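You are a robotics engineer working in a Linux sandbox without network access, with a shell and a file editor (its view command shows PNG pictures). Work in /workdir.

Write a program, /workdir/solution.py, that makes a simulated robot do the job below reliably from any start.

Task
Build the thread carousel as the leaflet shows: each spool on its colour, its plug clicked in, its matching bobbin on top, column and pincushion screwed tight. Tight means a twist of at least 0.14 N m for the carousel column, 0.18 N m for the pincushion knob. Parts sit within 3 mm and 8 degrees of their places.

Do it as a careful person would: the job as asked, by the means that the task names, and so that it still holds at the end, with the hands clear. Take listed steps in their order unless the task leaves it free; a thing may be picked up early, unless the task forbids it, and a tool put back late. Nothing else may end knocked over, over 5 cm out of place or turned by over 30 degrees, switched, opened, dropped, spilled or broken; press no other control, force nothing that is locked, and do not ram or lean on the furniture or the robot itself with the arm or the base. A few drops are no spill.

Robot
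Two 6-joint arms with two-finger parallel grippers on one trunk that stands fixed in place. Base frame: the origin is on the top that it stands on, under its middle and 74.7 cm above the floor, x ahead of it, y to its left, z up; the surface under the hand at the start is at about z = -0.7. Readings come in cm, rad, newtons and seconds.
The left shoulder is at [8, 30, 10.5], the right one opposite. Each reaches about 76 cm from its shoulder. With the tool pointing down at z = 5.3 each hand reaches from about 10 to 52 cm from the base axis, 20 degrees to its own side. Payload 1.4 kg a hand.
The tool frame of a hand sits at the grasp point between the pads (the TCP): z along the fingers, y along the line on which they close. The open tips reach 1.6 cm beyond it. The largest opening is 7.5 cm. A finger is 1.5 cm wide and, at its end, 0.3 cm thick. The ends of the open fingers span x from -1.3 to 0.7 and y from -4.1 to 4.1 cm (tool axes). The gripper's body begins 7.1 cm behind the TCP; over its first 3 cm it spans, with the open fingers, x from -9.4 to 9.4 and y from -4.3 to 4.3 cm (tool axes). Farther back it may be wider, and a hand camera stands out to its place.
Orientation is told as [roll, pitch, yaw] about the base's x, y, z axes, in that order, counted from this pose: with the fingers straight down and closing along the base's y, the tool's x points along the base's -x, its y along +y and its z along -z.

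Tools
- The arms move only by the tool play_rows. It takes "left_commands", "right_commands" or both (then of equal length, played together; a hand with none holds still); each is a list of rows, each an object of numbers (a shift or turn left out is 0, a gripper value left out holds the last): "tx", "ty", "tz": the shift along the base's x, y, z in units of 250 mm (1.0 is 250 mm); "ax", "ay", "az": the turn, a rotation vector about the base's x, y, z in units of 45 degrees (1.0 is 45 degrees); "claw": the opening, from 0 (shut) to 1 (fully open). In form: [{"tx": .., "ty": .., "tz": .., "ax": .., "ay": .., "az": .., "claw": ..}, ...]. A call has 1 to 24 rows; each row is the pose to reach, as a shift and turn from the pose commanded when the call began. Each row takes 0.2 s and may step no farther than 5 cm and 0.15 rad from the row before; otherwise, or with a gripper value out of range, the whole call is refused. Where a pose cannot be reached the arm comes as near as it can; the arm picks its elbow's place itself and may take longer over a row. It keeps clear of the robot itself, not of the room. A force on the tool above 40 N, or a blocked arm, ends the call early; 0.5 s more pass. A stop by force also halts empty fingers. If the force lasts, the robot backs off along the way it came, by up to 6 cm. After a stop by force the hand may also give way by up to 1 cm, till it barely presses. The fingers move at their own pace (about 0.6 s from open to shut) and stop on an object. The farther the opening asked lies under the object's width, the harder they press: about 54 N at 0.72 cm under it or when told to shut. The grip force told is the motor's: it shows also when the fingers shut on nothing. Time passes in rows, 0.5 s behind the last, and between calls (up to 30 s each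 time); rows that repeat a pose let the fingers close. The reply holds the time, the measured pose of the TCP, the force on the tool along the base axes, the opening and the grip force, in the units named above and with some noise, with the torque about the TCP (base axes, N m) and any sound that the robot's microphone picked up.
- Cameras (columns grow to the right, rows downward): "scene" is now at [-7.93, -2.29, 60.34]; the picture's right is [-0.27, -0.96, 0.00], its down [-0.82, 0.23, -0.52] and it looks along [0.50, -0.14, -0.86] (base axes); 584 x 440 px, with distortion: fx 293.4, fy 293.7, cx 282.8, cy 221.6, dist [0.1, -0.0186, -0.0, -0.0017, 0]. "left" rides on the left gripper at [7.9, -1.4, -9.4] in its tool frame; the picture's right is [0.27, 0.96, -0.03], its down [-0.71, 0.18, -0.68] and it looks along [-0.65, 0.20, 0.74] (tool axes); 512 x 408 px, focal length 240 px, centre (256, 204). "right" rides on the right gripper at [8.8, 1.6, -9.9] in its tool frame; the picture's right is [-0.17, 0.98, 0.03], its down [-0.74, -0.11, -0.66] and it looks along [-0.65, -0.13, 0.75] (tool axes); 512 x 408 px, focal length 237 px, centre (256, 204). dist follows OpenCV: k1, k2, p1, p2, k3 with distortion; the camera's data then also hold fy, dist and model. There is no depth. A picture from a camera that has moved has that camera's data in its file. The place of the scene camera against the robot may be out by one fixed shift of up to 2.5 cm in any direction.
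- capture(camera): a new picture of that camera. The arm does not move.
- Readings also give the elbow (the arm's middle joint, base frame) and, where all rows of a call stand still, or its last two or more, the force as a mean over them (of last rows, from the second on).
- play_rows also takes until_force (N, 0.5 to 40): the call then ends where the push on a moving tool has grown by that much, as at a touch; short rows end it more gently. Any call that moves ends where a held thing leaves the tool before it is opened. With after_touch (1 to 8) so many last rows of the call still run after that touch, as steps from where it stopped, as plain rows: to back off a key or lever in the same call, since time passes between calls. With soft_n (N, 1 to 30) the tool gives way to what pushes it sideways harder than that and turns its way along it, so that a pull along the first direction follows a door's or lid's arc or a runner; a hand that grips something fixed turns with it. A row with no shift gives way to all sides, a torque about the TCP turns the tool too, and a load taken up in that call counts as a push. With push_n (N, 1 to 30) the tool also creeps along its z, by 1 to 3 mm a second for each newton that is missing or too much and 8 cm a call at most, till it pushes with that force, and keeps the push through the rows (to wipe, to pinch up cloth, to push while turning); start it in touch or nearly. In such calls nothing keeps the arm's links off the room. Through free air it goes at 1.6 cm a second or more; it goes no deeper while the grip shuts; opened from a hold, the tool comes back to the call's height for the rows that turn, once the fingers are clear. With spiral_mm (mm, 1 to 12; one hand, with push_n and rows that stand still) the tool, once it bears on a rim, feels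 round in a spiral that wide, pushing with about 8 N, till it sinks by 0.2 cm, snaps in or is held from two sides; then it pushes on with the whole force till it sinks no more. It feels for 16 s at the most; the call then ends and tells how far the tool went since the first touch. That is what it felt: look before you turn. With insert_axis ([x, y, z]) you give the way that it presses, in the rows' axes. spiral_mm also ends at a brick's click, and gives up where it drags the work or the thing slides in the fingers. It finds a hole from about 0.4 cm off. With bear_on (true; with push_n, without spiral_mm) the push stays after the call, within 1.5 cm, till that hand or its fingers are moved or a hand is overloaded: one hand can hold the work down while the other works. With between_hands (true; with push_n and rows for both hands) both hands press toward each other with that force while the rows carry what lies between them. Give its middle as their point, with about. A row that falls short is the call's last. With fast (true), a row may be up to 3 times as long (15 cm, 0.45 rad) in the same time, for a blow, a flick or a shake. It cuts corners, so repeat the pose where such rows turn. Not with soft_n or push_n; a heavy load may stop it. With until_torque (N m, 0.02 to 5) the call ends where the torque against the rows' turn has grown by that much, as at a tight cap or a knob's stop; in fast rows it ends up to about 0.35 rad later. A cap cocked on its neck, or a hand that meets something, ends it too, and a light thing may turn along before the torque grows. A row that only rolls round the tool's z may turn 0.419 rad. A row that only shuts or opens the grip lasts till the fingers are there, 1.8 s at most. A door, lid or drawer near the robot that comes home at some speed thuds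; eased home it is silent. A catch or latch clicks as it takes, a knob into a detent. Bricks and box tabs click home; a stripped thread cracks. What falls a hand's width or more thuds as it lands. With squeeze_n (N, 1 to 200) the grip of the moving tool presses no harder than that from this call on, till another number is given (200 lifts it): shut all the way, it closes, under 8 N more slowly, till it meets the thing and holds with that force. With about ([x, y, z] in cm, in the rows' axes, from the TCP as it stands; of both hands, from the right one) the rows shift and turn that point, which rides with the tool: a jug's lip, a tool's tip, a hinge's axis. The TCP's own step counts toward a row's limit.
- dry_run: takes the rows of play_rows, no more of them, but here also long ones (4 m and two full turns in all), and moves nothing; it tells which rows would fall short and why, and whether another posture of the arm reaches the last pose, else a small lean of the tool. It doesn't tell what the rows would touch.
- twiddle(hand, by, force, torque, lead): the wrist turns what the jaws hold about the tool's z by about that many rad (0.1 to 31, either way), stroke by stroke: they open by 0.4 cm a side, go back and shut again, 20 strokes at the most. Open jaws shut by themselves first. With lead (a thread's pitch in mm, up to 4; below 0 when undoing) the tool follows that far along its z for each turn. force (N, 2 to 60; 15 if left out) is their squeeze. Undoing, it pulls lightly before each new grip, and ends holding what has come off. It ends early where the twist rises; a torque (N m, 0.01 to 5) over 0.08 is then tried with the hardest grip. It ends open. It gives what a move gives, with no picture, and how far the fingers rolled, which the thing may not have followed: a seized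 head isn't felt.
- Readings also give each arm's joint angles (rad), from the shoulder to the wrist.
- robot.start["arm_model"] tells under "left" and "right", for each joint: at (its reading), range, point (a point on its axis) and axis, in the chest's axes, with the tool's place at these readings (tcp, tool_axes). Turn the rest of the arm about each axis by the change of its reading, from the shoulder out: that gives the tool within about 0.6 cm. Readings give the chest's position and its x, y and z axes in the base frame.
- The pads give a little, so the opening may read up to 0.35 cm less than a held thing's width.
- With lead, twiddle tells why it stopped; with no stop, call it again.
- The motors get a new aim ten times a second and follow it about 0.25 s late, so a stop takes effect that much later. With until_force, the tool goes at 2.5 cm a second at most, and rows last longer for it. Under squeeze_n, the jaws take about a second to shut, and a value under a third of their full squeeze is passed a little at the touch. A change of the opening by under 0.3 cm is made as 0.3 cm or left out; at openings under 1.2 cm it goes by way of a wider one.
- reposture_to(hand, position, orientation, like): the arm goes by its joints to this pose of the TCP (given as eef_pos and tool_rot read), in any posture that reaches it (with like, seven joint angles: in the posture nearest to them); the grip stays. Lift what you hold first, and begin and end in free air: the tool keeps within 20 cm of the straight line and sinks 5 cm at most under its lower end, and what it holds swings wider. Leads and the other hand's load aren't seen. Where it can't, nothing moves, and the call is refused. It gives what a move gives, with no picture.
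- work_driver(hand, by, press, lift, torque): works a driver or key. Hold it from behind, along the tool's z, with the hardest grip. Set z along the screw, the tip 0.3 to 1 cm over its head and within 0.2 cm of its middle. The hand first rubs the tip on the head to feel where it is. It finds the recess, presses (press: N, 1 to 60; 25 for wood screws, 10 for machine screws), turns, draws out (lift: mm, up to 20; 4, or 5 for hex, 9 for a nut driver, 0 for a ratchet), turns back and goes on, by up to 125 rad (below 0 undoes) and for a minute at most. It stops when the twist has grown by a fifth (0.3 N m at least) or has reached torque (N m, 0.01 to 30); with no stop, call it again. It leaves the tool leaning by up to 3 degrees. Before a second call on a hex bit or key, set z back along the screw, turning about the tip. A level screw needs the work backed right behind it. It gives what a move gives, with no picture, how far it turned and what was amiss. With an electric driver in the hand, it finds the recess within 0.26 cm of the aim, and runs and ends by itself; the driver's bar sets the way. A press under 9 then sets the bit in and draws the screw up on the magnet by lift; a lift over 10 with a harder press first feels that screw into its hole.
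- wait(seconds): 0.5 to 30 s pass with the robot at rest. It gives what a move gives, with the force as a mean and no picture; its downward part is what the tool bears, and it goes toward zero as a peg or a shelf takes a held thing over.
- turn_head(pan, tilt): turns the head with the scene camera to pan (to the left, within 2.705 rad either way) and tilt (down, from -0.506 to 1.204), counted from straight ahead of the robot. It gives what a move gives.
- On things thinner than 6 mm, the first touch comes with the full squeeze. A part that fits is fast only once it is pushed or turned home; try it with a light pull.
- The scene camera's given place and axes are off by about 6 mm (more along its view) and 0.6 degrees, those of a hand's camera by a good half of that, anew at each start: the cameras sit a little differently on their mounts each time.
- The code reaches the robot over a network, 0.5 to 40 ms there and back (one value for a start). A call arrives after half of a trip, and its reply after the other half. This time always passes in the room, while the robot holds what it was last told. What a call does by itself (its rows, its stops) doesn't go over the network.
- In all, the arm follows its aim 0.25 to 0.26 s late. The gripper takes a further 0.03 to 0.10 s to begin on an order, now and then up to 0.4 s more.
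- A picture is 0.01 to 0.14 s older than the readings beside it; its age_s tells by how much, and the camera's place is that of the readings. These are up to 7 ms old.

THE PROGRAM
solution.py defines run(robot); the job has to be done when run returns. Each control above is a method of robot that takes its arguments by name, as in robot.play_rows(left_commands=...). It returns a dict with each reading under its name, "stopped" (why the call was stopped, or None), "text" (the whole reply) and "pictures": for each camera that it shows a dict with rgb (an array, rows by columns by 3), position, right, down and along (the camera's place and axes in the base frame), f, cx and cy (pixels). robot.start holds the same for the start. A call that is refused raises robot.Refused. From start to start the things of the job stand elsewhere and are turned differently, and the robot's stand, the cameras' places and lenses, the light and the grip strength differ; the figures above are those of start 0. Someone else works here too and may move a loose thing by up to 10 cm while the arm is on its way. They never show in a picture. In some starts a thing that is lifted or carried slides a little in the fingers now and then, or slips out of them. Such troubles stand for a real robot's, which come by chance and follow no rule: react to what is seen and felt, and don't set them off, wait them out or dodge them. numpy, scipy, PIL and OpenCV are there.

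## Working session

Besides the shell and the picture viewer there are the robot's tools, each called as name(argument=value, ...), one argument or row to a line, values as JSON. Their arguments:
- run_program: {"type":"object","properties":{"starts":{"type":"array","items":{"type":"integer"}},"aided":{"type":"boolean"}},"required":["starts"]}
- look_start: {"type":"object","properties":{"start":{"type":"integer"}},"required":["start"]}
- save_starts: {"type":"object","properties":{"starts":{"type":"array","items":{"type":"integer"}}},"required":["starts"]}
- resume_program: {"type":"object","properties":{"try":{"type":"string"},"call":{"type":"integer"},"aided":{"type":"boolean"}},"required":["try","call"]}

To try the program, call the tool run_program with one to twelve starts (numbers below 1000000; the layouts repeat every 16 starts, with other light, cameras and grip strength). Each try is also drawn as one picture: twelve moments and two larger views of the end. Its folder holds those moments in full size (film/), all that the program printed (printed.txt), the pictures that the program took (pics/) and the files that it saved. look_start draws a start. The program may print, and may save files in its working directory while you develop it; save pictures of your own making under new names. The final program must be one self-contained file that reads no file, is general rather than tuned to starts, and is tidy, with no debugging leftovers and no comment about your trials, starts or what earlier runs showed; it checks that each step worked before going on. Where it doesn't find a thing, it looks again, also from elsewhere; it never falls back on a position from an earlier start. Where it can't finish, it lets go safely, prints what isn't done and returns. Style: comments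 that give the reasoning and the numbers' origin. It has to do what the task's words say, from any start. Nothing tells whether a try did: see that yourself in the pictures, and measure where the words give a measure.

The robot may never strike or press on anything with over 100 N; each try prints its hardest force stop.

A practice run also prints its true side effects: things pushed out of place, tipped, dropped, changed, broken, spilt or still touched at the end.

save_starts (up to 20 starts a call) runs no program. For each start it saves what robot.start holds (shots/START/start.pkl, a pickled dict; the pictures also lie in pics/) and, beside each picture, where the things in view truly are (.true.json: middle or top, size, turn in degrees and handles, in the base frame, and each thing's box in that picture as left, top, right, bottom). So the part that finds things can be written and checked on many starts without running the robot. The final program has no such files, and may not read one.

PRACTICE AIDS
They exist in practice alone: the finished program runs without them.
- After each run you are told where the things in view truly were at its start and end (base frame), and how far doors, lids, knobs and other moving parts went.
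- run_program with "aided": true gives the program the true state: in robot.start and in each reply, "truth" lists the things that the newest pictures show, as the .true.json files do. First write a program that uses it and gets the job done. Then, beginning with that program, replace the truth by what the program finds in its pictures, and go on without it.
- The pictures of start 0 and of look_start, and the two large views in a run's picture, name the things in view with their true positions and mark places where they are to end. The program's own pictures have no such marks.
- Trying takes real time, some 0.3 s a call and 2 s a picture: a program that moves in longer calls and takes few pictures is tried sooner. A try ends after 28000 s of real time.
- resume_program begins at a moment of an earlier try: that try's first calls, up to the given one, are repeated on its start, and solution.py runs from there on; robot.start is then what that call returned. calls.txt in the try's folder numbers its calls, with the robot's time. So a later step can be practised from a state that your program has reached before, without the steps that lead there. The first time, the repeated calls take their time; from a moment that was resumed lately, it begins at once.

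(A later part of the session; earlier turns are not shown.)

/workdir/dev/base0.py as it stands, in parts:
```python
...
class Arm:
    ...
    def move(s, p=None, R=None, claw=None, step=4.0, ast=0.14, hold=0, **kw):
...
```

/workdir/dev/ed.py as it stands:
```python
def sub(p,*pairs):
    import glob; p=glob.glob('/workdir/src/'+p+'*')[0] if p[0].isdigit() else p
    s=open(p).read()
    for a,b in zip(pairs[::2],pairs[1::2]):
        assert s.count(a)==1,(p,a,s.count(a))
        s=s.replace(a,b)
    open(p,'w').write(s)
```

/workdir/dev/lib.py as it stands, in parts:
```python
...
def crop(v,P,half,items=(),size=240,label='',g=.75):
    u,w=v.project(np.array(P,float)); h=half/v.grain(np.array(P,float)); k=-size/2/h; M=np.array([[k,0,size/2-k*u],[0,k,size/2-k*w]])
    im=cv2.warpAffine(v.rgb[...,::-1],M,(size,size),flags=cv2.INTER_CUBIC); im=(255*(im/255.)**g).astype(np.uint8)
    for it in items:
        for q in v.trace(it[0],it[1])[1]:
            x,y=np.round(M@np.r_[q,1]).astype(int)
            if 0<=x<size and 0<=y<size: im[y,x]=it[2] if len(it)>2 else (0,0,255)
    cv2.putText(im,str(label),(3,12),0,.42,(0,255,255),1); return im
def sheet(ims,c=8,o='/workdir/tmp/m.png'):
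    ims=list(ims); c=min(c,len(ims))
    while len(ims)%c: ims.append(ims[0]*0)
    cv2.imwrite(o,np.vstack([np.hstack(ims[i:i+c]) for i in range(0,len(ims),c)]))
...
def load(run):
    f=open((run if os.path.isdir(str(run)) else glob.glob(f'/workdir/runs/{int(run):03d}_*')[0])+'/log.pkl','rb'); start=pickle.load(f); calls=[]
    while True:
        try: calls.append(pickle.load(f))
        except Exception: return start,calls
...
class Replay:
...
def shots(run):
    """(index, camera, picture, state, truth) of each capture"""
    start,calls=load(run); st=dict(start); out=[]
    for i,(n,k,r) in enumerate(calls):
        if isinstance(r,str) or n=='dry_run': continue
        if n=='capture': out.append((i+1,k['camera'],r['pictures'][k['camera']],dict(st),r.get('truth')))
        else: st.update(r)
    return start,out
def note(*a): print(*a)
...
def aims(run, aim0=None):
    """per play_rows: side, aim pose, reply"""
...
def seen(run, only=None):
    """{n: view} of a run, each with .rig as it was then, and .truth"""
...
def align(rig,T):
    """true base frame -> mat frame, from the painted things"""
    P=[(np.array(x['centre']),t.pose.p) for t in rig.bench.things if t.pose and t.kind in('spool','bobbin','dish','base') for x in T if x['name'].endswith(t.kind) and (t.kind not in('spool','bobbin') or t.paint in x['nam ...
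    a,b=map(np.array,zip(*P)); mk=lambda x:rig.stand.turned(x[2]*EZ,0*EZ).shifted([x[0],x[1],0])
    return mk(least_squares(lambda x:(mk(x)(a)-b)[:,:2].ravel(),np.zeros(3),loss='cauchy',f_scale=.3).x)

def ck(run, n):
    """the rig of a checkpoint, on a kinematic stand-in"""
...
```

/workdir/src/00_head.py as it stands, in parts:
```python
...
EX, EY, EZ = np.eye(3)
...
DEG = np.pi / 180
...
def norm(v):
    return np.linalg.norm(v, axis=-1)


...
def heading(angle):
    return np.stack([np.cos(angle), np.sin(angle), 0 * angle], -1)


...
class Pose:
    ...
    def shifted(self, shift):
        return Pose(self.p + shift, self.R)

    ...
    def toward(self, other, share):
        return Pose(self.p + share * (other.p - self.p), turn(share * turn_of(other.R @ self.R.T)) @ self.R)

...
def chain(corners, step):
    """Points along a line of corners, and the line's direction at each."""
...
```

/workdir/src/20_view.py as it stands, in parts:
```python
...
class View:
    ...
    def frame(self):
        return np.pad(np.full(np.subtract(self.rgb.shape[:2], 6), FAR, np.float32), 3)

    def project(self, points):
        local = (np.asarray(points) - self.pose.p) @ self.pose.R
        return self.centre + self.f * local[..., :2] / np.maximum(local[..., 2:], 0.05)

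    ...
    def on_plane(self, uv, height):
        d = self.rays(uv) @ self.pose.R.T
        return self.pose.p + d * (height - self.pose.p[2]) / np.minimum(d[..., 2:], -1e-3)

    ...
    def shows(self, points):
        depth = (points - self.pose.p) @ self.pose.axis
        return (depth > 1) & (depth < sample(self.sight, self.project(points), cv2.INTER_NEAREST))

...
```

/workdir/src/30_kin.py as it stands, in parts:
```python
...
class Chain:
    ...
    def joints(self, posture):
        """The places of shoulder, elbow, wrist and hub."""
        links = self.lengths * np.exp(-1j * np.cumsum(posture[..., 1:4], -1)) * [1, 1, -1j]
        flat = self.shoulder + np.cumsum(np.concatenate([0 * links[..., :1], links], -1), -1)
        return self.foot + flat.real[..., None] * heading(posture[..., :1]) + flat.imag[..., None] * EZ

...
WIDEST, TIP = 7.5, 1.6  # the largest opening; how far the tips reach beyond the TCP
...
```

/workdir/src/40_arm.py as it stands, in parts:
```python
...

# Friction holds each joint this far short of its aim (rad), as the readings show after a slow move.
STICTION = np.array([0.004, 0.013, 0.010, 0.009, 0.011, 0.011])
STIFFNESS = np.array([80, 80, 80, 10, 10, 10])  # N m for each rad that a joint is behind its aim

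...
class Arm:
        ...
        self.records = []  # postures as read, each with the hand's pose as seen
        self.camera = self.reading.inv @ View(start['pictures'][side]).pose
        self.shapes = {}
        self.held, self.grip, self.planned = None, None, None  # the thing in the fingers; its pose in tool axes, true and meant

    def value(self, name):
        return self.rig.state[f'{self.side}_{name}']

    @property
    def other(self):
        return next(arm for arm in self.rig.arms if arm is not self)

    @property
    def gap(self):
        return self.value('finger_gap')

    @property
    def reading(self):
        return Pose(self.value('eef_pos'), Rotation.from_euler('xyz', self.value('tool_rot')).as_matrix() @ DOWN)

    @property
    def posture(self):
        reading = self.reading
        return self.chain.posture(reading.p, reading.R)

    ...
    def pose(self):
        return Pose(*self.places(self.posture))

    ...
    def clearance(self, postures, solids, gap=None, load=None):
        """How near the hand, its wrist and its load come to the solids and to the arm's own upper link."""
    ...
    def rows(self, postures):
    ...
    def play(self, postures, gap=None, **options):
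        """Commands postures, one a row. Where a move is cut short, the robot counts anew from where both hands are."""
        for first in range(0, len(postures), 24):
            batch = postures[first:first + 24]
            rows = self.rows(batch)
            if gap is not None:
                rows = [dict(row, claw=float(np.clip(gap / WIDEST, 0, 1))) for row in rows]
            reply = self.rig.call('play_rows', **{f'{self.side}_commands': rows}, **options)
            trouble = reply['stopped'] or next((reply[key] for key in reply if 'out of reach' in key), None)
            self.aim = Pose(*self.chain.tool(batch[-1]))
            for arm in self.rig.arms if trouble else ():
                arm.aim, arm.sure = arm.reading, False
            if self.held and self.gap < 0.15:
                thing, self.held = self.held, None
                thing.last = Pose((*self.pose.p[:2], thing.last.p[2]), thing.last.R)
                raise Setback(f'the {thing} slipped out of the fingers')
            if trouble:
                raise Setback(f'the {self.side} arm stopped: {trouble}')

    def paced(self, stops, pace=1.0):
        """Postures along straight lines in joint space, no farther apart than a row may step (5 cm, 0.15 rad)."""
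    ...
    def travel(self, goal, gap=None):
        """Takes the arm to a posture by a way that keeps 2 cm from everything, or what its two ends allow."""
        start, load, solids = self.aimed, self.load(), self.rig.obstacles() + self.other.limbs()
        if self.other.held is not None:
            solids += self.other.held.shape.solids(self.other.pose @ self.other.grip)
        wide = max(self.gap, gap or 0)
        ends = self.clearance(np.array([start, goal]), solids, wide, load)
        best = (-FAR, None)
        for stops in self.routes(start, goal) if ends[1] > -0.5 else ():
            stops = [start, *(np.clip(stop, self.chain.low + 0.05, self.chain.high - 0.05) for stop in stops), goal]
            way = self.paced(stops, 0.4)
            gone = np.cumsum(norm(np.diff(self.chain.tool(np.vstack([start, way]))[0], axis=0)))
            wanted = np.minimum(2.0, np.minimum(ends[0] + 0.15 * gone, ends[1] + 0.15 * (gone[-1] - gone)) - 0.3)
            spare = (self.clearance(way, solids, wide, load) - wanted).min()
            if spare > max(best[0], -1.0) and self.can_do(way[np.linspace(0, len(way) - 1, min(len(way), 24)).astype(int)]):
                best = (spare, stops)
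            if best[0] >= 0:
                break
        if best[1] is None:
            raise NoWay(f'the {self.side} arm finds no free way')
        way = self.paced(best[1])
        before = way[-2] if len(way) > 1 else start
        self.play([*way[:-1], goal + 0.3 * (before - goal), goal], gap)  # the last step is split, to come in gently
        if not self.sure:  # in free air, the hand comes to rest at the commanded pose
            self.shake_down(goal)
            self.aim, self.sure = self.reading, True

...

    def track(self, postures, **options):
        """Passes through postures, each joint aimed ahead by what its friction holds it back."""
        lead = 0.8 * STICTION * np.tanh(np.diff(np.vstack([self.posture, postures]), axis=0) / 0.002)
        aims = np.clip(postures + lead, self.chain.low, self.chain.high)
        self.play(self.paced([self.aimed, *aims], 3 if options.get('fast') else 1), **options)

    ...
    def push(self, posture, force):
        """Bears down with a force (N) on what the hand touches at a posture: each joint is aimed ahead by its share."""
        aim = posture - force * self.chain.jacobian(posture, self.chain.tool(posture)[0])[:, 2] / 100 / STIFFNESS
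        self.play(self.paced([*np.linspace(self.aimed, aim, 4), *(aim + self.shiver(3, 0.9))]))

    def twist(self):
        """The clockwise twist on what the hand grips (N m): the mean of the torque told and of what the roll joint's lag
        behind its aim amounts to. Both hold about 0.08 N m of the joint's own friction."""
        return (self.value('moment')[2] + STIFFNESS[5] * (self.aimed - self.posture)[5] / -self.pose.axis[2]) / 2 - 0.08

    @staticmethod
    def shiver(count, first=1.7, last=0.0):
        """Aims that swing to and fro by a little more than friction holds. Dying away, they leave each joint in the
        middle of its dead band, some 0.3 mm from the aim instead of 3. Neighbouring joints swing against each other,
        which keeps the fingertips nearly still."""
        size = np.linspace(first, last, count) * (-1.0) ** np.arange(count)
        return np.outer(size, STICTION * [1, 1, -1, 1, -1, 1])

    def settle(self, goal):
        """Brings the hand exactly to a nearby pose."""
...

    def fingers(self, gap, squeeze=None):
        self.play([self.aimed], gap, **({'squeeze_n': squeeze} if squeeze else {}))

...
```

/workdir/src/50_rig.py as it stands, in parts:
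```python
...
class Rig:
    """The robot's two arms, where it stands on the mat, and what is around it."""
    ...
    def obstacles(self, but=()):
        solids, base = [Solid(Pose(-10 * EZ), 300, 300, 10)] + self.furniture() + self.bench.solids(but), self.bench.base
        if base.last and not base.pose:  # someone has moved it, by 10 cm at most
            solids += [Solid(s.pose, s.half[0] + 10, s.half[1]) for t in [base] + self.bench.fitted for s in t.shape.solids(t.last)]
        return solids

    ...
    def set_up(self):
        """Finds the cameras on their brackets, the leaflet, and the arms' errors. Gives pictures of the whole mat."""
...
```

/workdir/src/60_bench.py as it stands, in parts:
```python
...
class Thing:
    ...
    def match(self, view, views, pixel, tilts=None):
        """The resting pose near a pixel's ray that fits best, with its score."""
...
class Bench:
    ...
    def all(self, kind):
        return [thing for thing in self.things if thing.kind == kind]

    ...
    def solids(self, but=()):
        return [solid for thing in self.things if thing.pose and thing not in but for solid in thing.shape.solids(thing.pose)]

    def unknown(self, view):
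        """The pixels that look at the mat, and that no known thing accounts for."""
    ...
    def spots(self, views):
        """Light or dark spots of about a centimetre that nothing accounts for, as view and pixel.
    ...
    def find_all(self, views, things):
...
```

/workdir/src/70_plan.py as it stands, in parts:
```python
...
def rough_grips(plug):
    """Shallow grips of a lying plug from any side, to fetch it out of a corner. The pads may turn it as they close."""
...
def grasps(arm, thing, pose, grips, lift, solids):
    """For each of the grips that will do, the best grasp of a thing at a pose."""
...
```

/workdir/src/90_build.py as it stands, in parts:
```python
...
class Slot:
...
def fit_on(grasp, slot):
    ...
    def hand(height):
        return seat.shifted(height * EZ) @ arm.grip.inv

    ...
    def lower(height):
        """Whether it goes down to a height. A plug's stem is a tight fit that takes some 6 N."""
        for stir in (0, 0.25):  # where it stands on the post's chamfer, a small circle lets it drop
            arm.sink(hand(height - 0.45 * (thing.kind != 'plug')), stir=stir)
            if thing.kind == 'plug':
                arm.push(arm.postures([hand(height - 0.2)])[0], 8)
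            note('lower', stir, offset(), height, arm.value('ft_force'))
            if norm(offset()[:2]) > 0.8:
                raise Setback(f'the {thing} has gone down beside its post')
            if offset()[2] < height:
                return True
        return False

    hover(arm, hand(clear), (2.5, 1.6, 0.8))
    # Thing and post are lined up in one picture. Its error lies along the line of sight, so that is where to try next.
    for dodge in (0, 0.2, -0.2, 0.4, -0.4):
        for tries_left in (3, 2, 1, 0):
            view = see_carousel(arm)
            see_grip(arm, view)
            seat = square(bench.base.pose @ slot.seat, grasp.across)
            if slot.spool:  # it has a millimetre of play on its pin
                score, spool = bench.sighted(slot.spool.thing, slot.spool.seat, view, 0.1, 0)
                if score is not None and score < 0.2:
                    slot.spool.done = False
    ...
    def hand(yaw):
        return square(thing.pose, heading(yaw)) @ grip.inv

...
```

run_program(
  starts=[22,20],
  aided=true,
)

```text
start 22: the program ran to its end; ended at 348 s after 142 calls; force stops 0; side effects: none; picture: runs/030_start22/film.png
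truly, at the start (base frame, cm): carousel base middle [36.7, 15.2, 2.1], turned -107.0 degrees; red silk bobbin middle [26.1, 28.8, 0.5], turned 95.0 degrees; yellow silk spool middle [48.3, 8.1, 2.1], turned 29.0 degrees; yellow silk bobbin middle [45.7, 37.7, 0.5], turned 52.0 degrees; green silk bobbin middle [16.0, 20.4, 0.5], turned -160.0 degrees; blue silk spool middle [47.4, -2.8, 2.1], turned -119.0 degrees; blue silk bobbin middle [48.4, 27.2, 0.5], turned 103.0 degrees; quilting thimble middle [30.3, -3.2, 1.0], turned -21.0 degrees; brass dish middle [38.4, -32.3, 0.6], turned -21.0 degrees; bobbin plug middle [45.8, -14.4, 0.7], turned 129.0 degrees; bobbin plug middle [42.4, -21.5, 0.7], turned -122.0 degrees; bobbin plug middle [34.6, 1.5, 0.7], turned 176.0 degrees; bobbin plug middle [24.0, 1.5, 0.7], turned -154.0 degrees; carousel column middle [15.7, -4.9, 1.4], turned -54.0 degrees; pincushion knob middle [32.8, 44.8, 2.3], turned -146.0 degrees; plug block middle [36.7, -11.6, 0.9], turned -97.0 degrees
truly, at the end (base frame, cm): carousel base middle [36.7, 15.2, 2.1], turned -107.0 degrees; red silk spool middle [24.5, 46.1, 2.1], turned -128.0 degrees; yellow silk spool middle [48.3, 8.1, 2.1], turned 29.0 degrees; yellow silk bobbin middle [45.7, 37.7, 0.5], turned 52.0 degrees; green silk spool middle [19.5, 38.2, 2.1], turned -78.0 degrees; green silk bobbin middle [16.0, 20.4, 0.5], turned -160.0 degrees; blue silk spool middle [47.4, -2.8, 2.1], turned -119.0 degrees; blue silk bobbin middle [48.4, 27.2, 0.5], turned 103.0 degrees; quilting thimble middle [30.3, -3.2, 1.0], turned -21.0 degrees; brass dish middle [38.4, -32.3, 0.6], turned -21.0 degrees; bobbin plug middle [42.4, -21.5, 0.7], turned -122.0 degrees; bobbin plug middle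 [34.6, 1.5, 0.7], turned 176.0 degrees; bobbin plug middle [24.0, 1.5, 0.7], turned -154.0 degrees; carousel column middle [15.7, -4.9, 1.4], turned -54.0 degrees; pincushion knob middle [32.8, 44.8, 2.3], turned -146.0 degrees; plug block middle [36.7, -11.6, 0.9], turned -97.0 degrees
real 152 in calls 151 cpu 1 calls 142

start 20: the program ran to its end; ended at 350 s after 142 calls; force stops 0; side effects: none; picture: runs/030_start20/film.png
truly, at the start (base frame, cm): carousel base middle [31.1, -4.9, 2.0], turned -109.0 degrees; red silk spool middle [14.9, 9.1, 2.0], turned -36.0 degrees; red silk bobbin middle [38.0, 33.3, 0.3], turned 157.0 degrees; yellow silk spool middle [29.7, 33.6, 2.0], turned 16.0 degrees; yellow silk bobbin middle [27.1, -16.6, 0.3], turned -14.0 degrees; green silk spool middle [15.4, -27.9, 2.0], turned -28.0 degrees; green silk bobbin middle [27.2, 8.3, 0.3], turned -10.0 degrees; blue silk spool middle [34.4, 13.5, 2.0], turned 153.0 degrees; blue silk bobbin middle [54.2, 25.2, 0.3], turned -83.0 degrees; quilting thimble middle [44.4, -35.2, 0.8], turned -168.0 degrees; brass dish middle [18.7, -15.6, 0.5], turned 18.0 degrees; bobbin plug middle [47.3, -28.6, 0.6], turned 24.0 degrees; bobbin plug middle [39.2, -19.6, 0.6], turned -158.0 degrees; bobbin plug middle [23.0, -28.8, 0.6], turned -52.0 degrees; bobbin plug middle [19.1, 2.2, 0.6], turned 172.0 degrees; carousel column middle [44.9, -6.4, 1.3], turned 131.0 degrees
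truly, at the end (base frame, cm): carousel base middle [31.1, -4.9, 2.0], turned -109.0 degrees; red silk spool middle [14.9, 9.1, 2.0], turned -36.0 degrees; red silk bobbin middle [38.0, 33.3, 0.3], turned 157.0 degrees; yellow silk spool middle [29.7, 33.6, 2.0], turned 16.0 degrees; yellow silk bobbin middle [27.1, -16.6, 0.3], turned -14.0 degrees; green silk spool middle [15.4, -27.9, 2.0], turned -28.0 degrees; green silk bobbin middle [27.2, 8.3, 0.3], turned -10.0 degrees; blue silk spool middle [34.4, 13.5, 2.0], turned 153.0 degrees; blue silk bobbin middle [54.2, 25.2, 0.3], turned -83.0 degrees; quilting thimble middle [44.4, -35.2, 0.8], turned -168.0 degrees; brass dish middle [18.7, -15.6, 0.5], turned 18.0 degrees; bobbin plug middle [47.3, -28.6, 0.6], turned 24.0 degrees; bobbin plug middle [39.2, -19.6, 0.6], turned -158.0 degrees; bobbin plug middle [23.0, -28.8, 0.6], turned -52.0 degrees; bobbin plug middle [19.1, 2.2, 0.6], turned 172.0 degrees; carousel column middle [44.9, -6.4, 1.3], turned 131.0 degrees
real 156 in calls 155 cpu 1 calls 142
```

```bash
cd /workdir && cat > tmp/a.py <<'EOF'
exec(open('/workdir/dev/lib.py').read())
O=[pickle.load(open(f,'rb')) for f in sorted(glob.glob(f'runs/{sys.argv[1]}_*/out.pkl'))]
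np.set_printoptions(precision=1)
for reach in (30,50):
    g=lambda f:10*np.concatenate([np.array([x[3] for x in o if x[0]==reach and f(x)]) for o in O],1)
    mid=g(lambda x:'settle' in x[1]).mean(0)
    for k in sorted({x[1] for x in O[0]}):
        v=g(lambda x:x[1]==k)-mid
        print(reach,k,'rms',np.sqrt((v**2).mean((0,1))),'bias',v.mean((0,1)),*(['wobble',np.sqrt((((v[::2].mean(0)-v[1::2].mean(0))/2)**2).mean(0))] if 'sink' in k else []))
EOF
python3 tmp/a.py 030; cat runs/030_start22/notes.txt
```

```text
30 settle0 rms [0.9 0.6 0.9] bias [-0.1  0.1 -0.1]
30 settle1 rms [0.6 0.4 0.5] bias [ 0.  -0.1 -0.1]
30 settle2 rms [0.6 0.4 0.6] bias [-0.   0.1  0.1]
30 settle3 rms [0.5 0.4 0.4] bias [ 0.1 -0.1  0.1]
30 sink1.0 rms [0.9 0.6 2.5] bias [ 0.5 -0.2  2.2] wobble [0.4 0.4 0.5]
30 sink1.25 rms [1.3 0.5 1.8] bias [ 0.9 -0.1  1.5] wobble [0.2 0.2 0.5]
30 sink1.5 rms [1.2 0.6 1.6] bias [ 0.8 -0.2  1.3] wobble [0.1 0.2 0.5]
30 sink1.8 rms [1.1 0.7 1.2] bias [0.6 0.  0.8] wobble [0.4 0.5 0.4]
50 settle0 rms [1.  0.9 1.9] bias [ 0.   0.2 -0.5]
50 settle1 rms [0.8 0.7 1.2] bias [-0.1  0.1 -0. ]
50 settle2 rms [0.9 0.8 1.4] bias [-0.1 -0.3 -0. ]
50 settle3 rms [0.8 0.7 1.6] bias [ 0.2 -0.   0.5]
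50 sink1.0 rms [1.1 0.8 2. ] bias [0.4 0.2 0.9] wobble [0.2 0.3 0.6]
50 sink1.25 rms [1.2 0.8 2.1] bias [ 0.5 -0.   1.1] wobble [0.6 0.3 0.7]
50 sink1.5 rms [1.2 1.1 1.8] bias [-0.1  0.   0.8] wobble [0.3 0.5 0.7]
50 sink1.8 rms [1.2 0.9 2.2] bias [ 0.6 -0.2  0.9] wobble [0.4 0.2 1.1]
[10 14s] [-1.   -1.29  1.4  -0.11  0.   -0.  ]
[78 183s] [-1.   -0.99  1.01 -0.54  0.   -0.  ]
```

```bash
cd /workdir && cat > tmp/a.py <<'EOF'
import re,glob,collections
C=collections.defaultdict(list); N=collections.Counter()
for run in sorted(glob.glob('runs/02[678]_*')):
    for line in open(run+'/notes.txt'):
        m=re.match(r'\[(\d+) \S+ (\w+) (.*)',line)
        if not m: continue
        if m[2]=='CHECKPOINT': slot=m[3].split()[-1]
        if m[2]=='lower':
            g=re.match(r'(\S+) \[(.*?)\] (\S+)',m[3]); z=float(g[2].split()[2]); h=float(g[3])
            if g[1]=='0': z0=z; N[slot,h]+=1
            else: C[slot,h].append(f'{z0}>{z}'+'+'*(z<h))
for k in sorted(N): print(k,N[k],*C[k])
EOF
python3 tmp/a.py; for k in dish knob; do python3 dev/ins.py '02[78]' $k | grep -v '^start' | cut -c1-75; done
```

```text
('bobbin', 0.25) 21
('bobbin', 0.85) 38 1.3>1.32 1.34>1.33 1.29>1.29 1.32>1.3 1.35>1.34 1.29>1.3 1.31>1.32 1.27>1.28 1.32>1.33 1.29>1.3
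('column', 0.75) 2
('column', 0.8) 18 1.04>1.03 1.11>1.11 1.09>1.08 0.93>0.52+ 1.11>1.17 0.92>0.99 1.01>1.0 0.91>1.0 0.94>1.09 0.85>0.45+
('dish', 0.25) 6
('dish', 1.0) 8 1.47>1.47 1.55>1.53
('knob', 0.9) 8 1.15>1.15 1.1>1.1
('plug', 1.0) 34 1.03>0.24+
('spool', 0.25) 40 0.34>0.1+ 0.42>0.15+ 0.27>0.06+ 0.38>0.05+ 0.33>0.04+
('spool', 1.95) 43 2.05>1.56+ 2.16>1.62+ 2.47>2.48 2.31>2.31 2.33>2.35
('thimble', 0.25) 7
('thimble', 1.1) 7
 644 l-2.0 d0 bel [.01 .05] true [.2 . ] [ .28 -.06] t0 z 1.47 1.47
 651 l-2.0 d.2 bel [-.04 -.01] true [ .3 -.1] [ .41 -.17] t1 z 1.55 1.53
 658 l-2.0 d-.2 bel [-.01 .06] true [-.1 .1] [-.05 -. ] t0 z .7 .03
 777 r-2.0 d0 bel [-.02 -.01] true [. .1] [-.02 .05] t0 z .67 .07
 722 r-2.0 d0 bel [.07 . ] true [ . -.1] [-.09 -.06] t0 z .56 -.07
 779 r-4.0 d0 bel [.07 .03] true [ . -.1] [-.11 -.08] t0 z .8 .03
 683 r-2.0 d0 bel [-.04 .04] true [. .1] [-.02 .06] t0 z .58 .06Traceback (most recent call last):
  File "/workdir/dev/ins.py", line 16, in <module>
    T=calls[al[0]-1][2]['truth']; b=max([t for t in T if t['name'].endswith(kind)],key=lambda t:t['centre'][2])
                                    ~~~^^^^^^^^^^^^^^^^^^^^^^^^^^^^^^^^^^^^^^^^^^^^^^^^^^^^^^^^^^^^^^^^^^^^^^^^
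ValueError: max() iterable argument is empty
```

```bash
cd /workdir && cat > tmp/p.py <<'EOF'
exec(open('dev/ed.py').read())
s=open('src/40_arm.py').read()
a,b=s.index('    @staticmethod\n    def shiver'),s.index('    def fingers(')
s=s[:a]+'''    def shiver(self, postures, first, last):
        """Aims that swing about the postures by so many dead bands. This keeps each joint in the middle of its band,
        and the fingertips some 0.7 mm from their aim instead of 5. Neighbouring joints swing against each other."""
        size = np.linspace(first, last, len(postures)) * (-1.0) ** np.arange(len(postures))
        return [*(postures + np.outer(size, self.dead_band * [1, 1, -1, 1, -1, 1])), postures[-1]]

    def shake_down(self, postures):
        self.play(self.paced([self.aimed, *postures[:-1], *self.shiver([postures[-1]] * 11, 2.2, 0.8)]))

    def settle(self, goal):
        """Brings the hand exactly to a nearby pose. A small miss is mostly chance, a large one mostly the load's sag."""
        postures = self.line(goal)
        for _ in range(3):
            self.shake_down(postures)
            miss = norm((self.reading.p - self.aim.p) * [1, 1, 0.6])
            if miss > 0.14 and _ == 2: note('UNSETTLED', self.reading.p - self.aim.p)
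            self.aim, postures = self.aim.toward(self.reading, np.clip(3 * miss, 0.3, 0.85)), postures[-1:]
            if miss < 0.14:
                break

    def sink(self, goal, stir=0.0):
        """Creeps straight to a pose, or round it at a radius."""
        circle = stir * heading(np.arange(10) * 36 * DEG)
        postures = self.postures([goal.shifted(shift) for shift in circle] + [goal]) if stir else self.line(goal, 0.14)
        lead = 0.2 * self.dead_band * np.tanh((postures[-1] - self.posture) / 0.005)
        self.play(self.paced([self.aimed, *self.shiver([*(postures + lead), postures[-1], postures[-1]], 1.6, 1.3)]))

'''+s[b:]
open('src/40_arm.py','w').write(s)
sub('40', """# Friction holds each joint this far short of its aim (rad), as the readings show after a slow move.
STICTION = np.array([0.004, 0.013, 0.010, 0.009, 0.011, 0.011])
""", "", "            self.shake_down(goal)\n", "            self.shake_down([goal])\n",
"""    def track(self, postures, **options):""", """    @property
    def dead_band(self):
        \"\"\"How far friction holds each joint short of its aim (rad), as read after slow moves. It grows with the load.\"\"\"
        reach = norm((self.chain.joints(self.aimed)[3] - self.chain.foot)[:2])
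        return np.array([0.006, 0.004 + 0.00033 * reach, 0.011, 0.011, 0.011, 0.009])

    def track(self, postures, **options):""",
"lead = 0.8 * STICTION * np.tanh", "lead = 0.8 * self.dead_band * np.tanh",
"*(aim + self.shiver(3, 0.9))]))", "*self.shiver([aim, aim], 0.8, 0.4)]))")
sub('90', """        for stir in (0, 0.25):  # where it stands on the post's chamfer, a small circle lets it drop
            arm.sink(hand(height - 0.45 * (thing.kind != 'plug')), stir=stir)
""", """        for stir in (0, 0.25):  # where it stands on the post's chamfer, a small circle lets it drop
            arm.sink(hand(height - stir - 0.45 * (thing.kind != 'plug')), stir)
""", "for dodge in (0, 0.2, -0.2, 0.4, -0.4):", "for dodge in (0, 0, -0.16, 0.16, 0, -0.32, 0.32):")
EOF
python3 tmp/p.py; grep -n STICTION src/*; grep -E '^\[(16[5-9]|17[0-7]|87[0-8]|89[5-9]|900|9[34][0-9]) ' runs/028_start21/notes.txt | cut -c1-150 | grep -v -e sighted -e carousel | sed 's/  */ /g'; cat > tmp/a.py <<'EOF'
exec(open('/workdir/dev/lib.py').read())
run='runs/028_start21'; st,calls=load(run); rig=Rig(Replay(run)); a=rig.arms[1]
for i,s,aim,r in aims(run):
    if i in (173,174,175,875,876,877): k=calls[i-1][1]; print(i,len(k[s+'_commands']),[x for x in k if 'comm' not in x],a.chain.posture(aim.p,aim.R),r[s+'_joint angles'],np.array(list(k[s+'_commands'][0].values())))
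print(calls[876][2]['text'][:500])
EOF
python3 tmp/a.py
```

```text
[168 288s] reply play_rows stopped in row 11 (right hand): the torque grew by the amount asked; the commanded pose is now the measured one {'stoppe
[168 292s] turned 63.172 2.91 20.0 -0.16
[170 294s] tighten 0.1 [-0.12, -0.05, 0.08] [ -7. -12. 8. 26. -6. 27.]
[171 295s] tighten 0.361 [-0.08, 0.01, 0.36] [ -8. -10. 2. 23. -10. 51.]
[172 296s] tighten 0.352 [-0.06, 0.04, 0.29] [ -8. -11. 4. 22. -11. 56.]
[173 296s] tighten 0.33 [0.13, 0.07, 0.28] [ -8. -10. 3. 24. -10. 53.]
[174 297s] tighten 0.364 [-0.07, 0.05, 0.34] [ -8. -11. 2. 23. -11. 54.]
[175 297s] reply play_rows None {'right hand out of reach, approached as far as the arm can': "row 1 (row 1: the arm can't take that pose from this
[175 298s] SETBACK the right arm stopped: row 1 (row 1: the arm can't take that pose from this posture; short by 0.0 cm and 0.07 rad)
[177 302s] CHECKPOINT 177 column
[177 302s] stroke right [-0.17 0. -0.98] 205.0
[872 1477s] reply play_rows stopped in row 10 (right hand): the torque grew by the amount asked; the commanded pose is now the measured one {'stopp
[872 1481s] turned 67.511 4.08 14.2 -0.11
[874 1482s] tighten 0.173 [0.13, -0.16, 0.21] [-1. 2. -4. 17. -7. 28.]
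[875 1483s] tighten 0.365 [0.04, -0.23, 0.4] [ 3. -11. 9. 18. -15. 46.]
[876 1484s] tighten 0.4 [0.11, -0.14, 0.44] [ 1. -9. 8. 17. -15. 49.]
[877 1484s] reply play_rows None {'right hand out of reach, approached as far as the arm can': "row 1 (row 1: the arm can't take that pose from thi
[877 1485s] SETBACK the right arm stopped: row 1 (row 1: the arm can't take that pose from this posture; short by 0.0 cm and 0.052 rad)
[896 1514s] tighten 0.173 [-0.01, 0.1, 0.14] [ 4. -16. 21. -24. -16. 34.]
[897 1514s] tighten 0.229 [-0.11, 0.15, 0.22] [ 1. -14. 17. -20. -16. 37.]
[898 1515s] tighten 0.35 [-0.29, 0.39, 0.4] [ 0. -13. 15. -20. -17. 43.]
[899 1516s] tighten 0.426 [0.12, 0.11, 0.42] [ 1. -18. 23. -28. -19. 56.]
[900 1516s] reply play_rows None {'right hand out of reach, approached as far as the arm can': "row 1 (row 1: the arm can't take that pose from thi
[900 1518s] SETBACK the right arm stopped: row 1 (row 1: the arm can't take that pose from this posture; short by 0.0 cm and 0.052 rad)
[932 1563s] height knob 0.757 0.001
[935 1568s] height knob 0.851 -0.032
[938 1572s] reply play_rows stopped in row 3 (right hand): the torque grew by the amount asked; the commanded pose is now the measured one {'stoppe
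[938 1573s] turned 4.549 4.11 15.0 -0.13
[940 1575s] tighten 0.192 [0.09, -0.13, 0.17] [ -1. -7. 11. -16. -15. 35.]
[941 1576s] tighten 0.289 [0.26, -0.39, 0.25] [ -2. -14. 15. -19. -15. 46.]
[942 1576s] tighten 0.421 [-0.19, 0.1, 0.39] [ 0. -12. 12. -19. -18. 57.]
[946 1581s] height knob 0.76 0.016
173 1 [] [ 0.74 -1.11  1.07 -0.09  0.12 -0.67] [0.749, 0.476, 0.0, 1.307, 1.213, 1.438, -0.728] [ 0.    0.   -0.   -0.    0.   -0.04]
174 1 [] [ 0.74 -1.11  1.07 -0.1   0.12 -0.65] [0.749, 0.476, 0.0, 1.307, 1.211, 1.442, -0.7] [-0.   -0.    0.   -0.    0.   -0.04]
175 1 [] [ 0.74 -1.11  1.07 -0.1   0.12 -0.65] [0.75, 0.476, 0.0, 1.307, 1.206, 1.44, -0.703] [ 0.   -0.   -0.   -0.   -0.    0.    0.64]
875 1 [] [ 0.72 -1.29  1.21 -0.27  0.06 -0.15] [0.719, 0.295, 0.0, 1.445, 1.04, 1.496, -0.199] [-0.02 -0.    0.01 -0.   -0.   -0.03]
876 1 [] [ 0.72 -1.28  1.21 -0.27  0.05 -0.12] [0.721, 0.297, 0.0, 1.445, 1.04, 1.506, -0.171] [ 0.    0.   -0.   -0.    0.   -0.04]
877 1 [] [ 0.72 -1.28  1.21 -0.27  0.05 -0.12] [0.721, 0.297, 0.0, 1.445, 1.038, 1.503, -0.173] [-0.   -0.    0.   -0.    0.    0.    0.79]
clock: 1484.9
left_eef_pos: [23.15, 27.29, 13.98]
left_tool_rot: [-0.002, -0.498, -0.148]
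left_ft_force: [0.4, -0.6, -0.1]
left_mean force: [0.01, 0.01, 0.08]
left_moment: [0.0, 0.0, 0.02]
left_finger_gap: 5.85
left_gripper_force: 0.1
left_joint angles: [0.159, -0.682, 0.0, 2.244, 1.084, 1.574, 0.009]
left_elbow: [-8.49, 32.3, 31.01]
right_eef_pos: [35.29, -3.79, 13.48]
right_tool_rot: [0.002, -0.367, 0.906]
right_ft_force: [0.1, -0.8, 0.1]
right_mean force: [0.14, 0.27, 0.29]
right_moment: [0.0
```

```bash
cd /workdir && cat > tmp/p.py <<'EOF'
exec(open('dev/ed.py').read())
sub('40', """                rows = [dict(row, claw=float(np.clip(gap / WIDEST, 0, 1))) for row in rows]
""", """                rows[1:] = [dict(row, claw=float(np.clip(gap / WIDEST, 0, 1))) for row in rows[1:]]
""", """        self.play([self.aimed], gap, **""", """        \"\"\"Opens or shuts the fingers, after taking any strain off the arm.\"\"\"
        self.play([self.posture] * 2, gap, **""")
EOF
python3 tmp/p.py; cat >> dev/lib.py <<'EOF'

def resurvey(run):
    """rig and views as after set_up, rebuilt from a whole try's log with the present code (cached)"""
    d=run if os.path.isdir(run) else '/workdir/runs/'+run; st,S=shots(d); f=open(d+'/views.pkl','rb'); rough=[]
    first=int(open(d+'/notes.txt').read().split('CHECKPOINT ')[1].split()[0])
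    V=[v for v in seen(d,range(min(first,70)+1)).values() if not v.arm.records]; rig=V[-1].rig; rp=Replay(d,1); r0=Rig(rp)
    for a,b in zip(rig.arms,r0.arms): a.home=b.home
    for v in V: v.arm=rig.arms[v.arm.side=='right']
    rig.survey=lambda:V; rig.find_leaflet=lambda:None
    for a in rig.arms: a.travel=lambda *x:None
    views=rig.set_up(); T={}
    for t in [t for v in V for t in v.truth or []]: T[(t['name'],*np.round(np.array(t['centre'])/1.5))]=t
    for v,o in zip(views,V): v.n=o.n
    return rig,views,list(T.values())
EOF
cat > tmp/a.py <<'EOF'
exec(open('/workdir/dev/lib.py').read())
ims=[]
for run in ('028_start45','028_start20'):
    rig,views,T=resurvey(run); B=rig.bench; B.find_all(views,B.things); M=align(rig,T)
    print([(round(s,2),k,p.p[:2].round(1).tolist()) for s,p,k in sorted(B.found,key=lambda r:-r[0]) if s>.35])
    for t in B.all('plug')+B.all('thimble'): t.was,t.pose=t.pose,None
    S=B.spots(views)
    for t in T:
        P=M(np.array(t['centre']))*[1,1,0]+.85*EZ
        if t['name']=='bobbin plug' and not any(x.was and norm(x.was.p-P)<1.5 for x in B.all('plug')):
            print(P,len(S),[k for k,(v,px) in enumerate(S) if norm(v.on_plane(px,1)-P)<2])
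            for v in views:
                if v.frame()[tuple(np.clip(v.project(P)[::-1],0,(407,511)).astype(int))]>0 and (P-v.pose.p)@v.pose.axis>0: ims.append(crop(v,P,6,size=170,label=f'{v.n} {v.shows(P[None])[0]} {B.unknown(v)[tuple(v.project(P)[::-1].astype(int))]}'))
sheet(ims,7)
EOF
python3 tmp/a.py | sed 's/np.float64//g'
```

```text
[((0.75), 'plug', [45.1, -31.3]), ((0.75), 'plug', [45.1, -31.3]), ((0.68), 'plug', [14.3, -6.7]), ((0.68), 'plug', [14.3, -6.7]), ((0.68), 'plug', [46.3, -26.8]), ((0.68), 'plug', [46.3, -26.8]), ((0.68), 'plug', [46.3, -26.8]), ((0.65), 'thimble', [14.3, 1.7]), ((0.65), 'thimble', [14.3, 1.7])]
[ 13.27 -29.06   0.85] 547 [26, 35, 37, 39, 57, 71]
[((0.82), 'plug', [49.3, -24.5]), ((0.82), 'plug', [49.3, -24.5]), ((0.82), 'plug', [49.3, -24.5]), ((0.82), 'plug', [49.3, -24.5]), ((0.78), 'plug', [19.8, 5.2]), ((0.78), 'plug', [19.8, 5.2]), ((0.77), 'plug', [19.8, 5.2]), ((0.71), 'plug', [40.8, -15.9]), ((0.71), 'plug', [40.8, -15.9]), ((0.57), 'thimble', [46.7, -31.1])]
[ 25.03 -25.6    0.85] 1297 []
```

View /workdir/tmp/m.png

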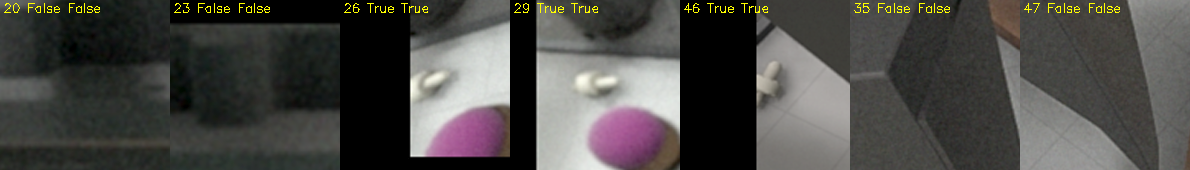

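```bash
cd /workdir && cat > dev/moves.py <<'EOF'
exec(open('/workdir/dev/lib.py').read())
import re
for run in sorted(glob.glob(f'runs/{sys.argv[1]}_*')):
    st,calls=load(run); S={}; clock=0
    rows=[(0,0,st['truth'])]
    for i,(n,k,r) in enumerate(calls):
        if isinstance(r,dict):
            clock=r.get('clock',clock)
            if n=='capture': rows.append((i+1,clock,r['truth']))
    picks=[(i+1,np.array(r[s+'_eef_pos'])) for i,(n,k,r) in enumerate(calls) if n=='play_rows' and isinstance(r,dict) for s in ('left','right') if s+'_commands' in k and r[s+'_eef_pos'][2]<6]
    P=[]
    for i,c,T in rows:
        for t in T:
            p=np.array(t['centre'])
            if p[2]>2.6 and 'base' not in t['name']: continue
            e=[x for x in P if x[0]==t['name'] and norm(x[1]-p)<1.2]
            if e: e[0][3]=(i,round(c))
            else: P.append([t['name'],p,(i,round(c)),(i,round(c)),t['yaw'],t['tilt']])
    for x in P:
        if any(abs(i-x[2][0])<40 and norm((q-x[1])[:2])<3.5 and i<x[2][0] for i,q in picks): continue
        O=[y for y in P if y[0]==x[0] and y[3]<x[2] and norm(y[1]-x[1])<11.5]
        for y in O: print(run[-11:],x[0],y[1],y[4],'last',y[3],'->',x[1],x[4],'first',x[2],'d',norm(y[1]-x[1]).round(1))
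EOF
python3 dev/moves.py '02[678]'; grep -E '^\[(7[0-9]|8[0-7]) ' runs/028_start21/notes.txt | cut -c1-250 | sed 's/  */ /g'
```

```text
027_start29 brass dish [ 29.2 -50.4   0. ] 49.0 last (329, 572) -> [ 35.1 -57.2   0. ] 53.0 first (337, 584) d 9.0
028_start21 bobbin plug [ 46.4 -22.   -0.1] -11.0 last (386, 643) -> [ 50.4 -30.4   0. ] 158.0 first (389, 648) d 9.3
028_start22 bobbin plug [ 45.8 -14.4   0.7] 129.0 last (430, 784) -> [47.8 -7.9  0.8] -160.0 first (436, 790) d 6.8
[72 98s] follow column 0.678 [ 0.2 -0.21 0. ] 0.134 True
[74 101s] follow column 0.666 [-0.01 -0. -0. ] 0.205 True
[75 103s] at grasp [-0.08 0.06 -0.02]
[76 104s] gap 2.4 53.4
[77 104s] reply play_rows stopped in row 3 (right hand): the held thing left the tool; the commanded pose is now the measured one {'stopped in row 3 (right hand)': 'the held thing left the tool; the commanded pose is now the measured one'}
[77 106s] SETBACK the column slipped out of the fingers
[79 108s] CHECKPOINT 79 column
[86 119s] SEEK column 1 (np.float64(0.7231834627989389), array([14.44, -8.69, 1.53]), array([-0.8 , -0.59, -0.02])) [12.69 -9.56 1.55]
[86 119s] plan column 1.88 right 0.745 1.135 60.0 0.0 None
```

```bash
cd /workdir && grep -n -A9 -E 'def (past|shows|share|screen)\(' src/20_view.py | grep -v '^--' | cut -d- -f2- | cut -c1-150 | grep -v '^$' | head -44; grep -E '^\[(59[3-9]|60[0-4]) ' runs/028_start45/notes.txt | cut -c1-260 | sed 's/  */ /g'
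```

```text
58:    def shows(self, points):
        depth = (points - self.pose.p) @ self.pose.axis
        return (depth > 1) & (depth < sample(self.sight, self.project(points), cv2.INTER_NEAREST))
    def patch(self, points, grow=2):
        """The pixels that the hull of some points covers."""
        mask = np.zeros(self.sight.shape, np.uint8)
        depth = (points - self.pose.p) @ self.pose.axis - 1
        front = depth > 0
        if front.any():
76:    def screen(self, points):
        """Notes that a body with these corners hides what is behind its middle."""
        mask = self.patch(points, 1)
        self.sight[mask] = np.minimum(self.sight[mask], (points.mean(0) - self.pose.p) @ self.pose.axis + 0.5)
81:    def past(self, solids):
        """The same picture, less what some solids hide."""
        view = copy.copy(self)
        view.sight = self.sight.copy()
        for solid in solids:
            view.screen(solid.corners())
        return view
    def past_load(self):
        arm = self.arm
101:    def share(self, shape, pose):
        """How much of a shape's outline is in sight."""
        if unit(pose.p - self.pose.p) @ self.pose.axis < 0.2:
            return 0
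        points = self.trace(shape, pose)[0]
        return self.shows(points).mean() if len(points) else 0
    def scores(self, shape, pose, shifts=np.zeros((1, 3)), blur=0):
        """How well the outline lies on edges at each shift of the pose: near 0 by chance, 1 at best."""
        points, _, n = self.trace(shape, pose)
[597 904s] follow plug 0.504 [-0.03 0.14 0. ] 4.924 True
[597 904s] plan plug 6.915 right 3.277 2.271 -80.475 -0.786 [ 45.2 -32.74 0.94]
[599 918s] SETBACK the right arm finds no free way
[599 918s] CHECKPOINT 599 blue plug
[602 922s] follow plug 0.595 [ 0.07 -0.3 0. ] 166.618 True
[602 922s] plan plug 7.26 right 3.548 2.634 116.249 0.926 [ 45.32 -41.73 0.94]
[604 935s] SETBACK the right arm finds no free way
[604 935s] CHECKPOINT 604 blue plug
```

```bash
cd /workdir && cat > tmp/a.py <<'EOF'
exec(open('/workdir/dev/lib.py').read())
rig,slots=ck('028_start45',604)
B=rig.bench; t=[t for t in B.all('plug') if not t.seat][0]; solids=rig.obstacles([t]); t.setbacks=0; a=rig.arms[1]
print(a.camera.p,t.pose.p,B.all('knob')[0].pose.p)
for g in sorted(grasps(a,t,t.pose,rough_grips(t),3,solids).values(),key=lambda g:g.cost)[:8]:
    Q=a.postures([g.hand(t.pose).shifted(h*EZ) for h in (0,3,4,6)])
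    print(round(g.cost,1),g.grip.gap,Q[1],a.clearance(Q,solids[1:],g.grip.gap),a.clearance(Q,solids[1:],7.5))
EOF
python3 tmp/a.py
```

```text
[ 8.01  1.07 -9.7 ] [ 13.26 -29.29   0.85] [ 17.95 -22.15   2.48]
2.7 4.0 [-0.2  -1.56  2.16 -0.05  0.05  0.36] [ 0.84  0.59  0.13 -0.17] [ 0.26  0.18 -0.13 -0.67]
3.0 4.2 [-0.09 -1.55  2.14 -0.05  0.02  0.3 ] [0.45 0.95 0.4  0.12] [-0.02  0.88  0.3   0.01]
3.1 3.4 [-0.56 -1.46  2.18 -0.05  0.2   0.25] [ 0.81  0.44  0.1  -0.35] [-0.23 -0.45 -0.57 -1.64]
3.7 3.8 [-0.31 -1.58  2.18 -0.05  0.08  0.41] [ 0.84  0.3   0.12 -0.33] [ 0.37 -0.15 -0.52 -1.3 ]
3.9 3.5 [-0.49 -1.43  2.15 -0.03  0.15  0.39] [ 1.02  0.29 -0.01 -0.31] [-0.49 -0.32 -0.95 -1.8 ]
4.3 3.1 [-0.61 -1.46  2.18 -0.04  0.18  0.43] [ 0.79  0.24  0.02 -0.12] [-0.46 -1.02 -1.19 -1.95]
4.6 3.1 [-0.68 -1.49  2.21 -0.06  0.23  0.29] [ 0.45  0.21 -0.03 -0.2 ] [-0.56 -0.91 -1.28 -1.75]
```

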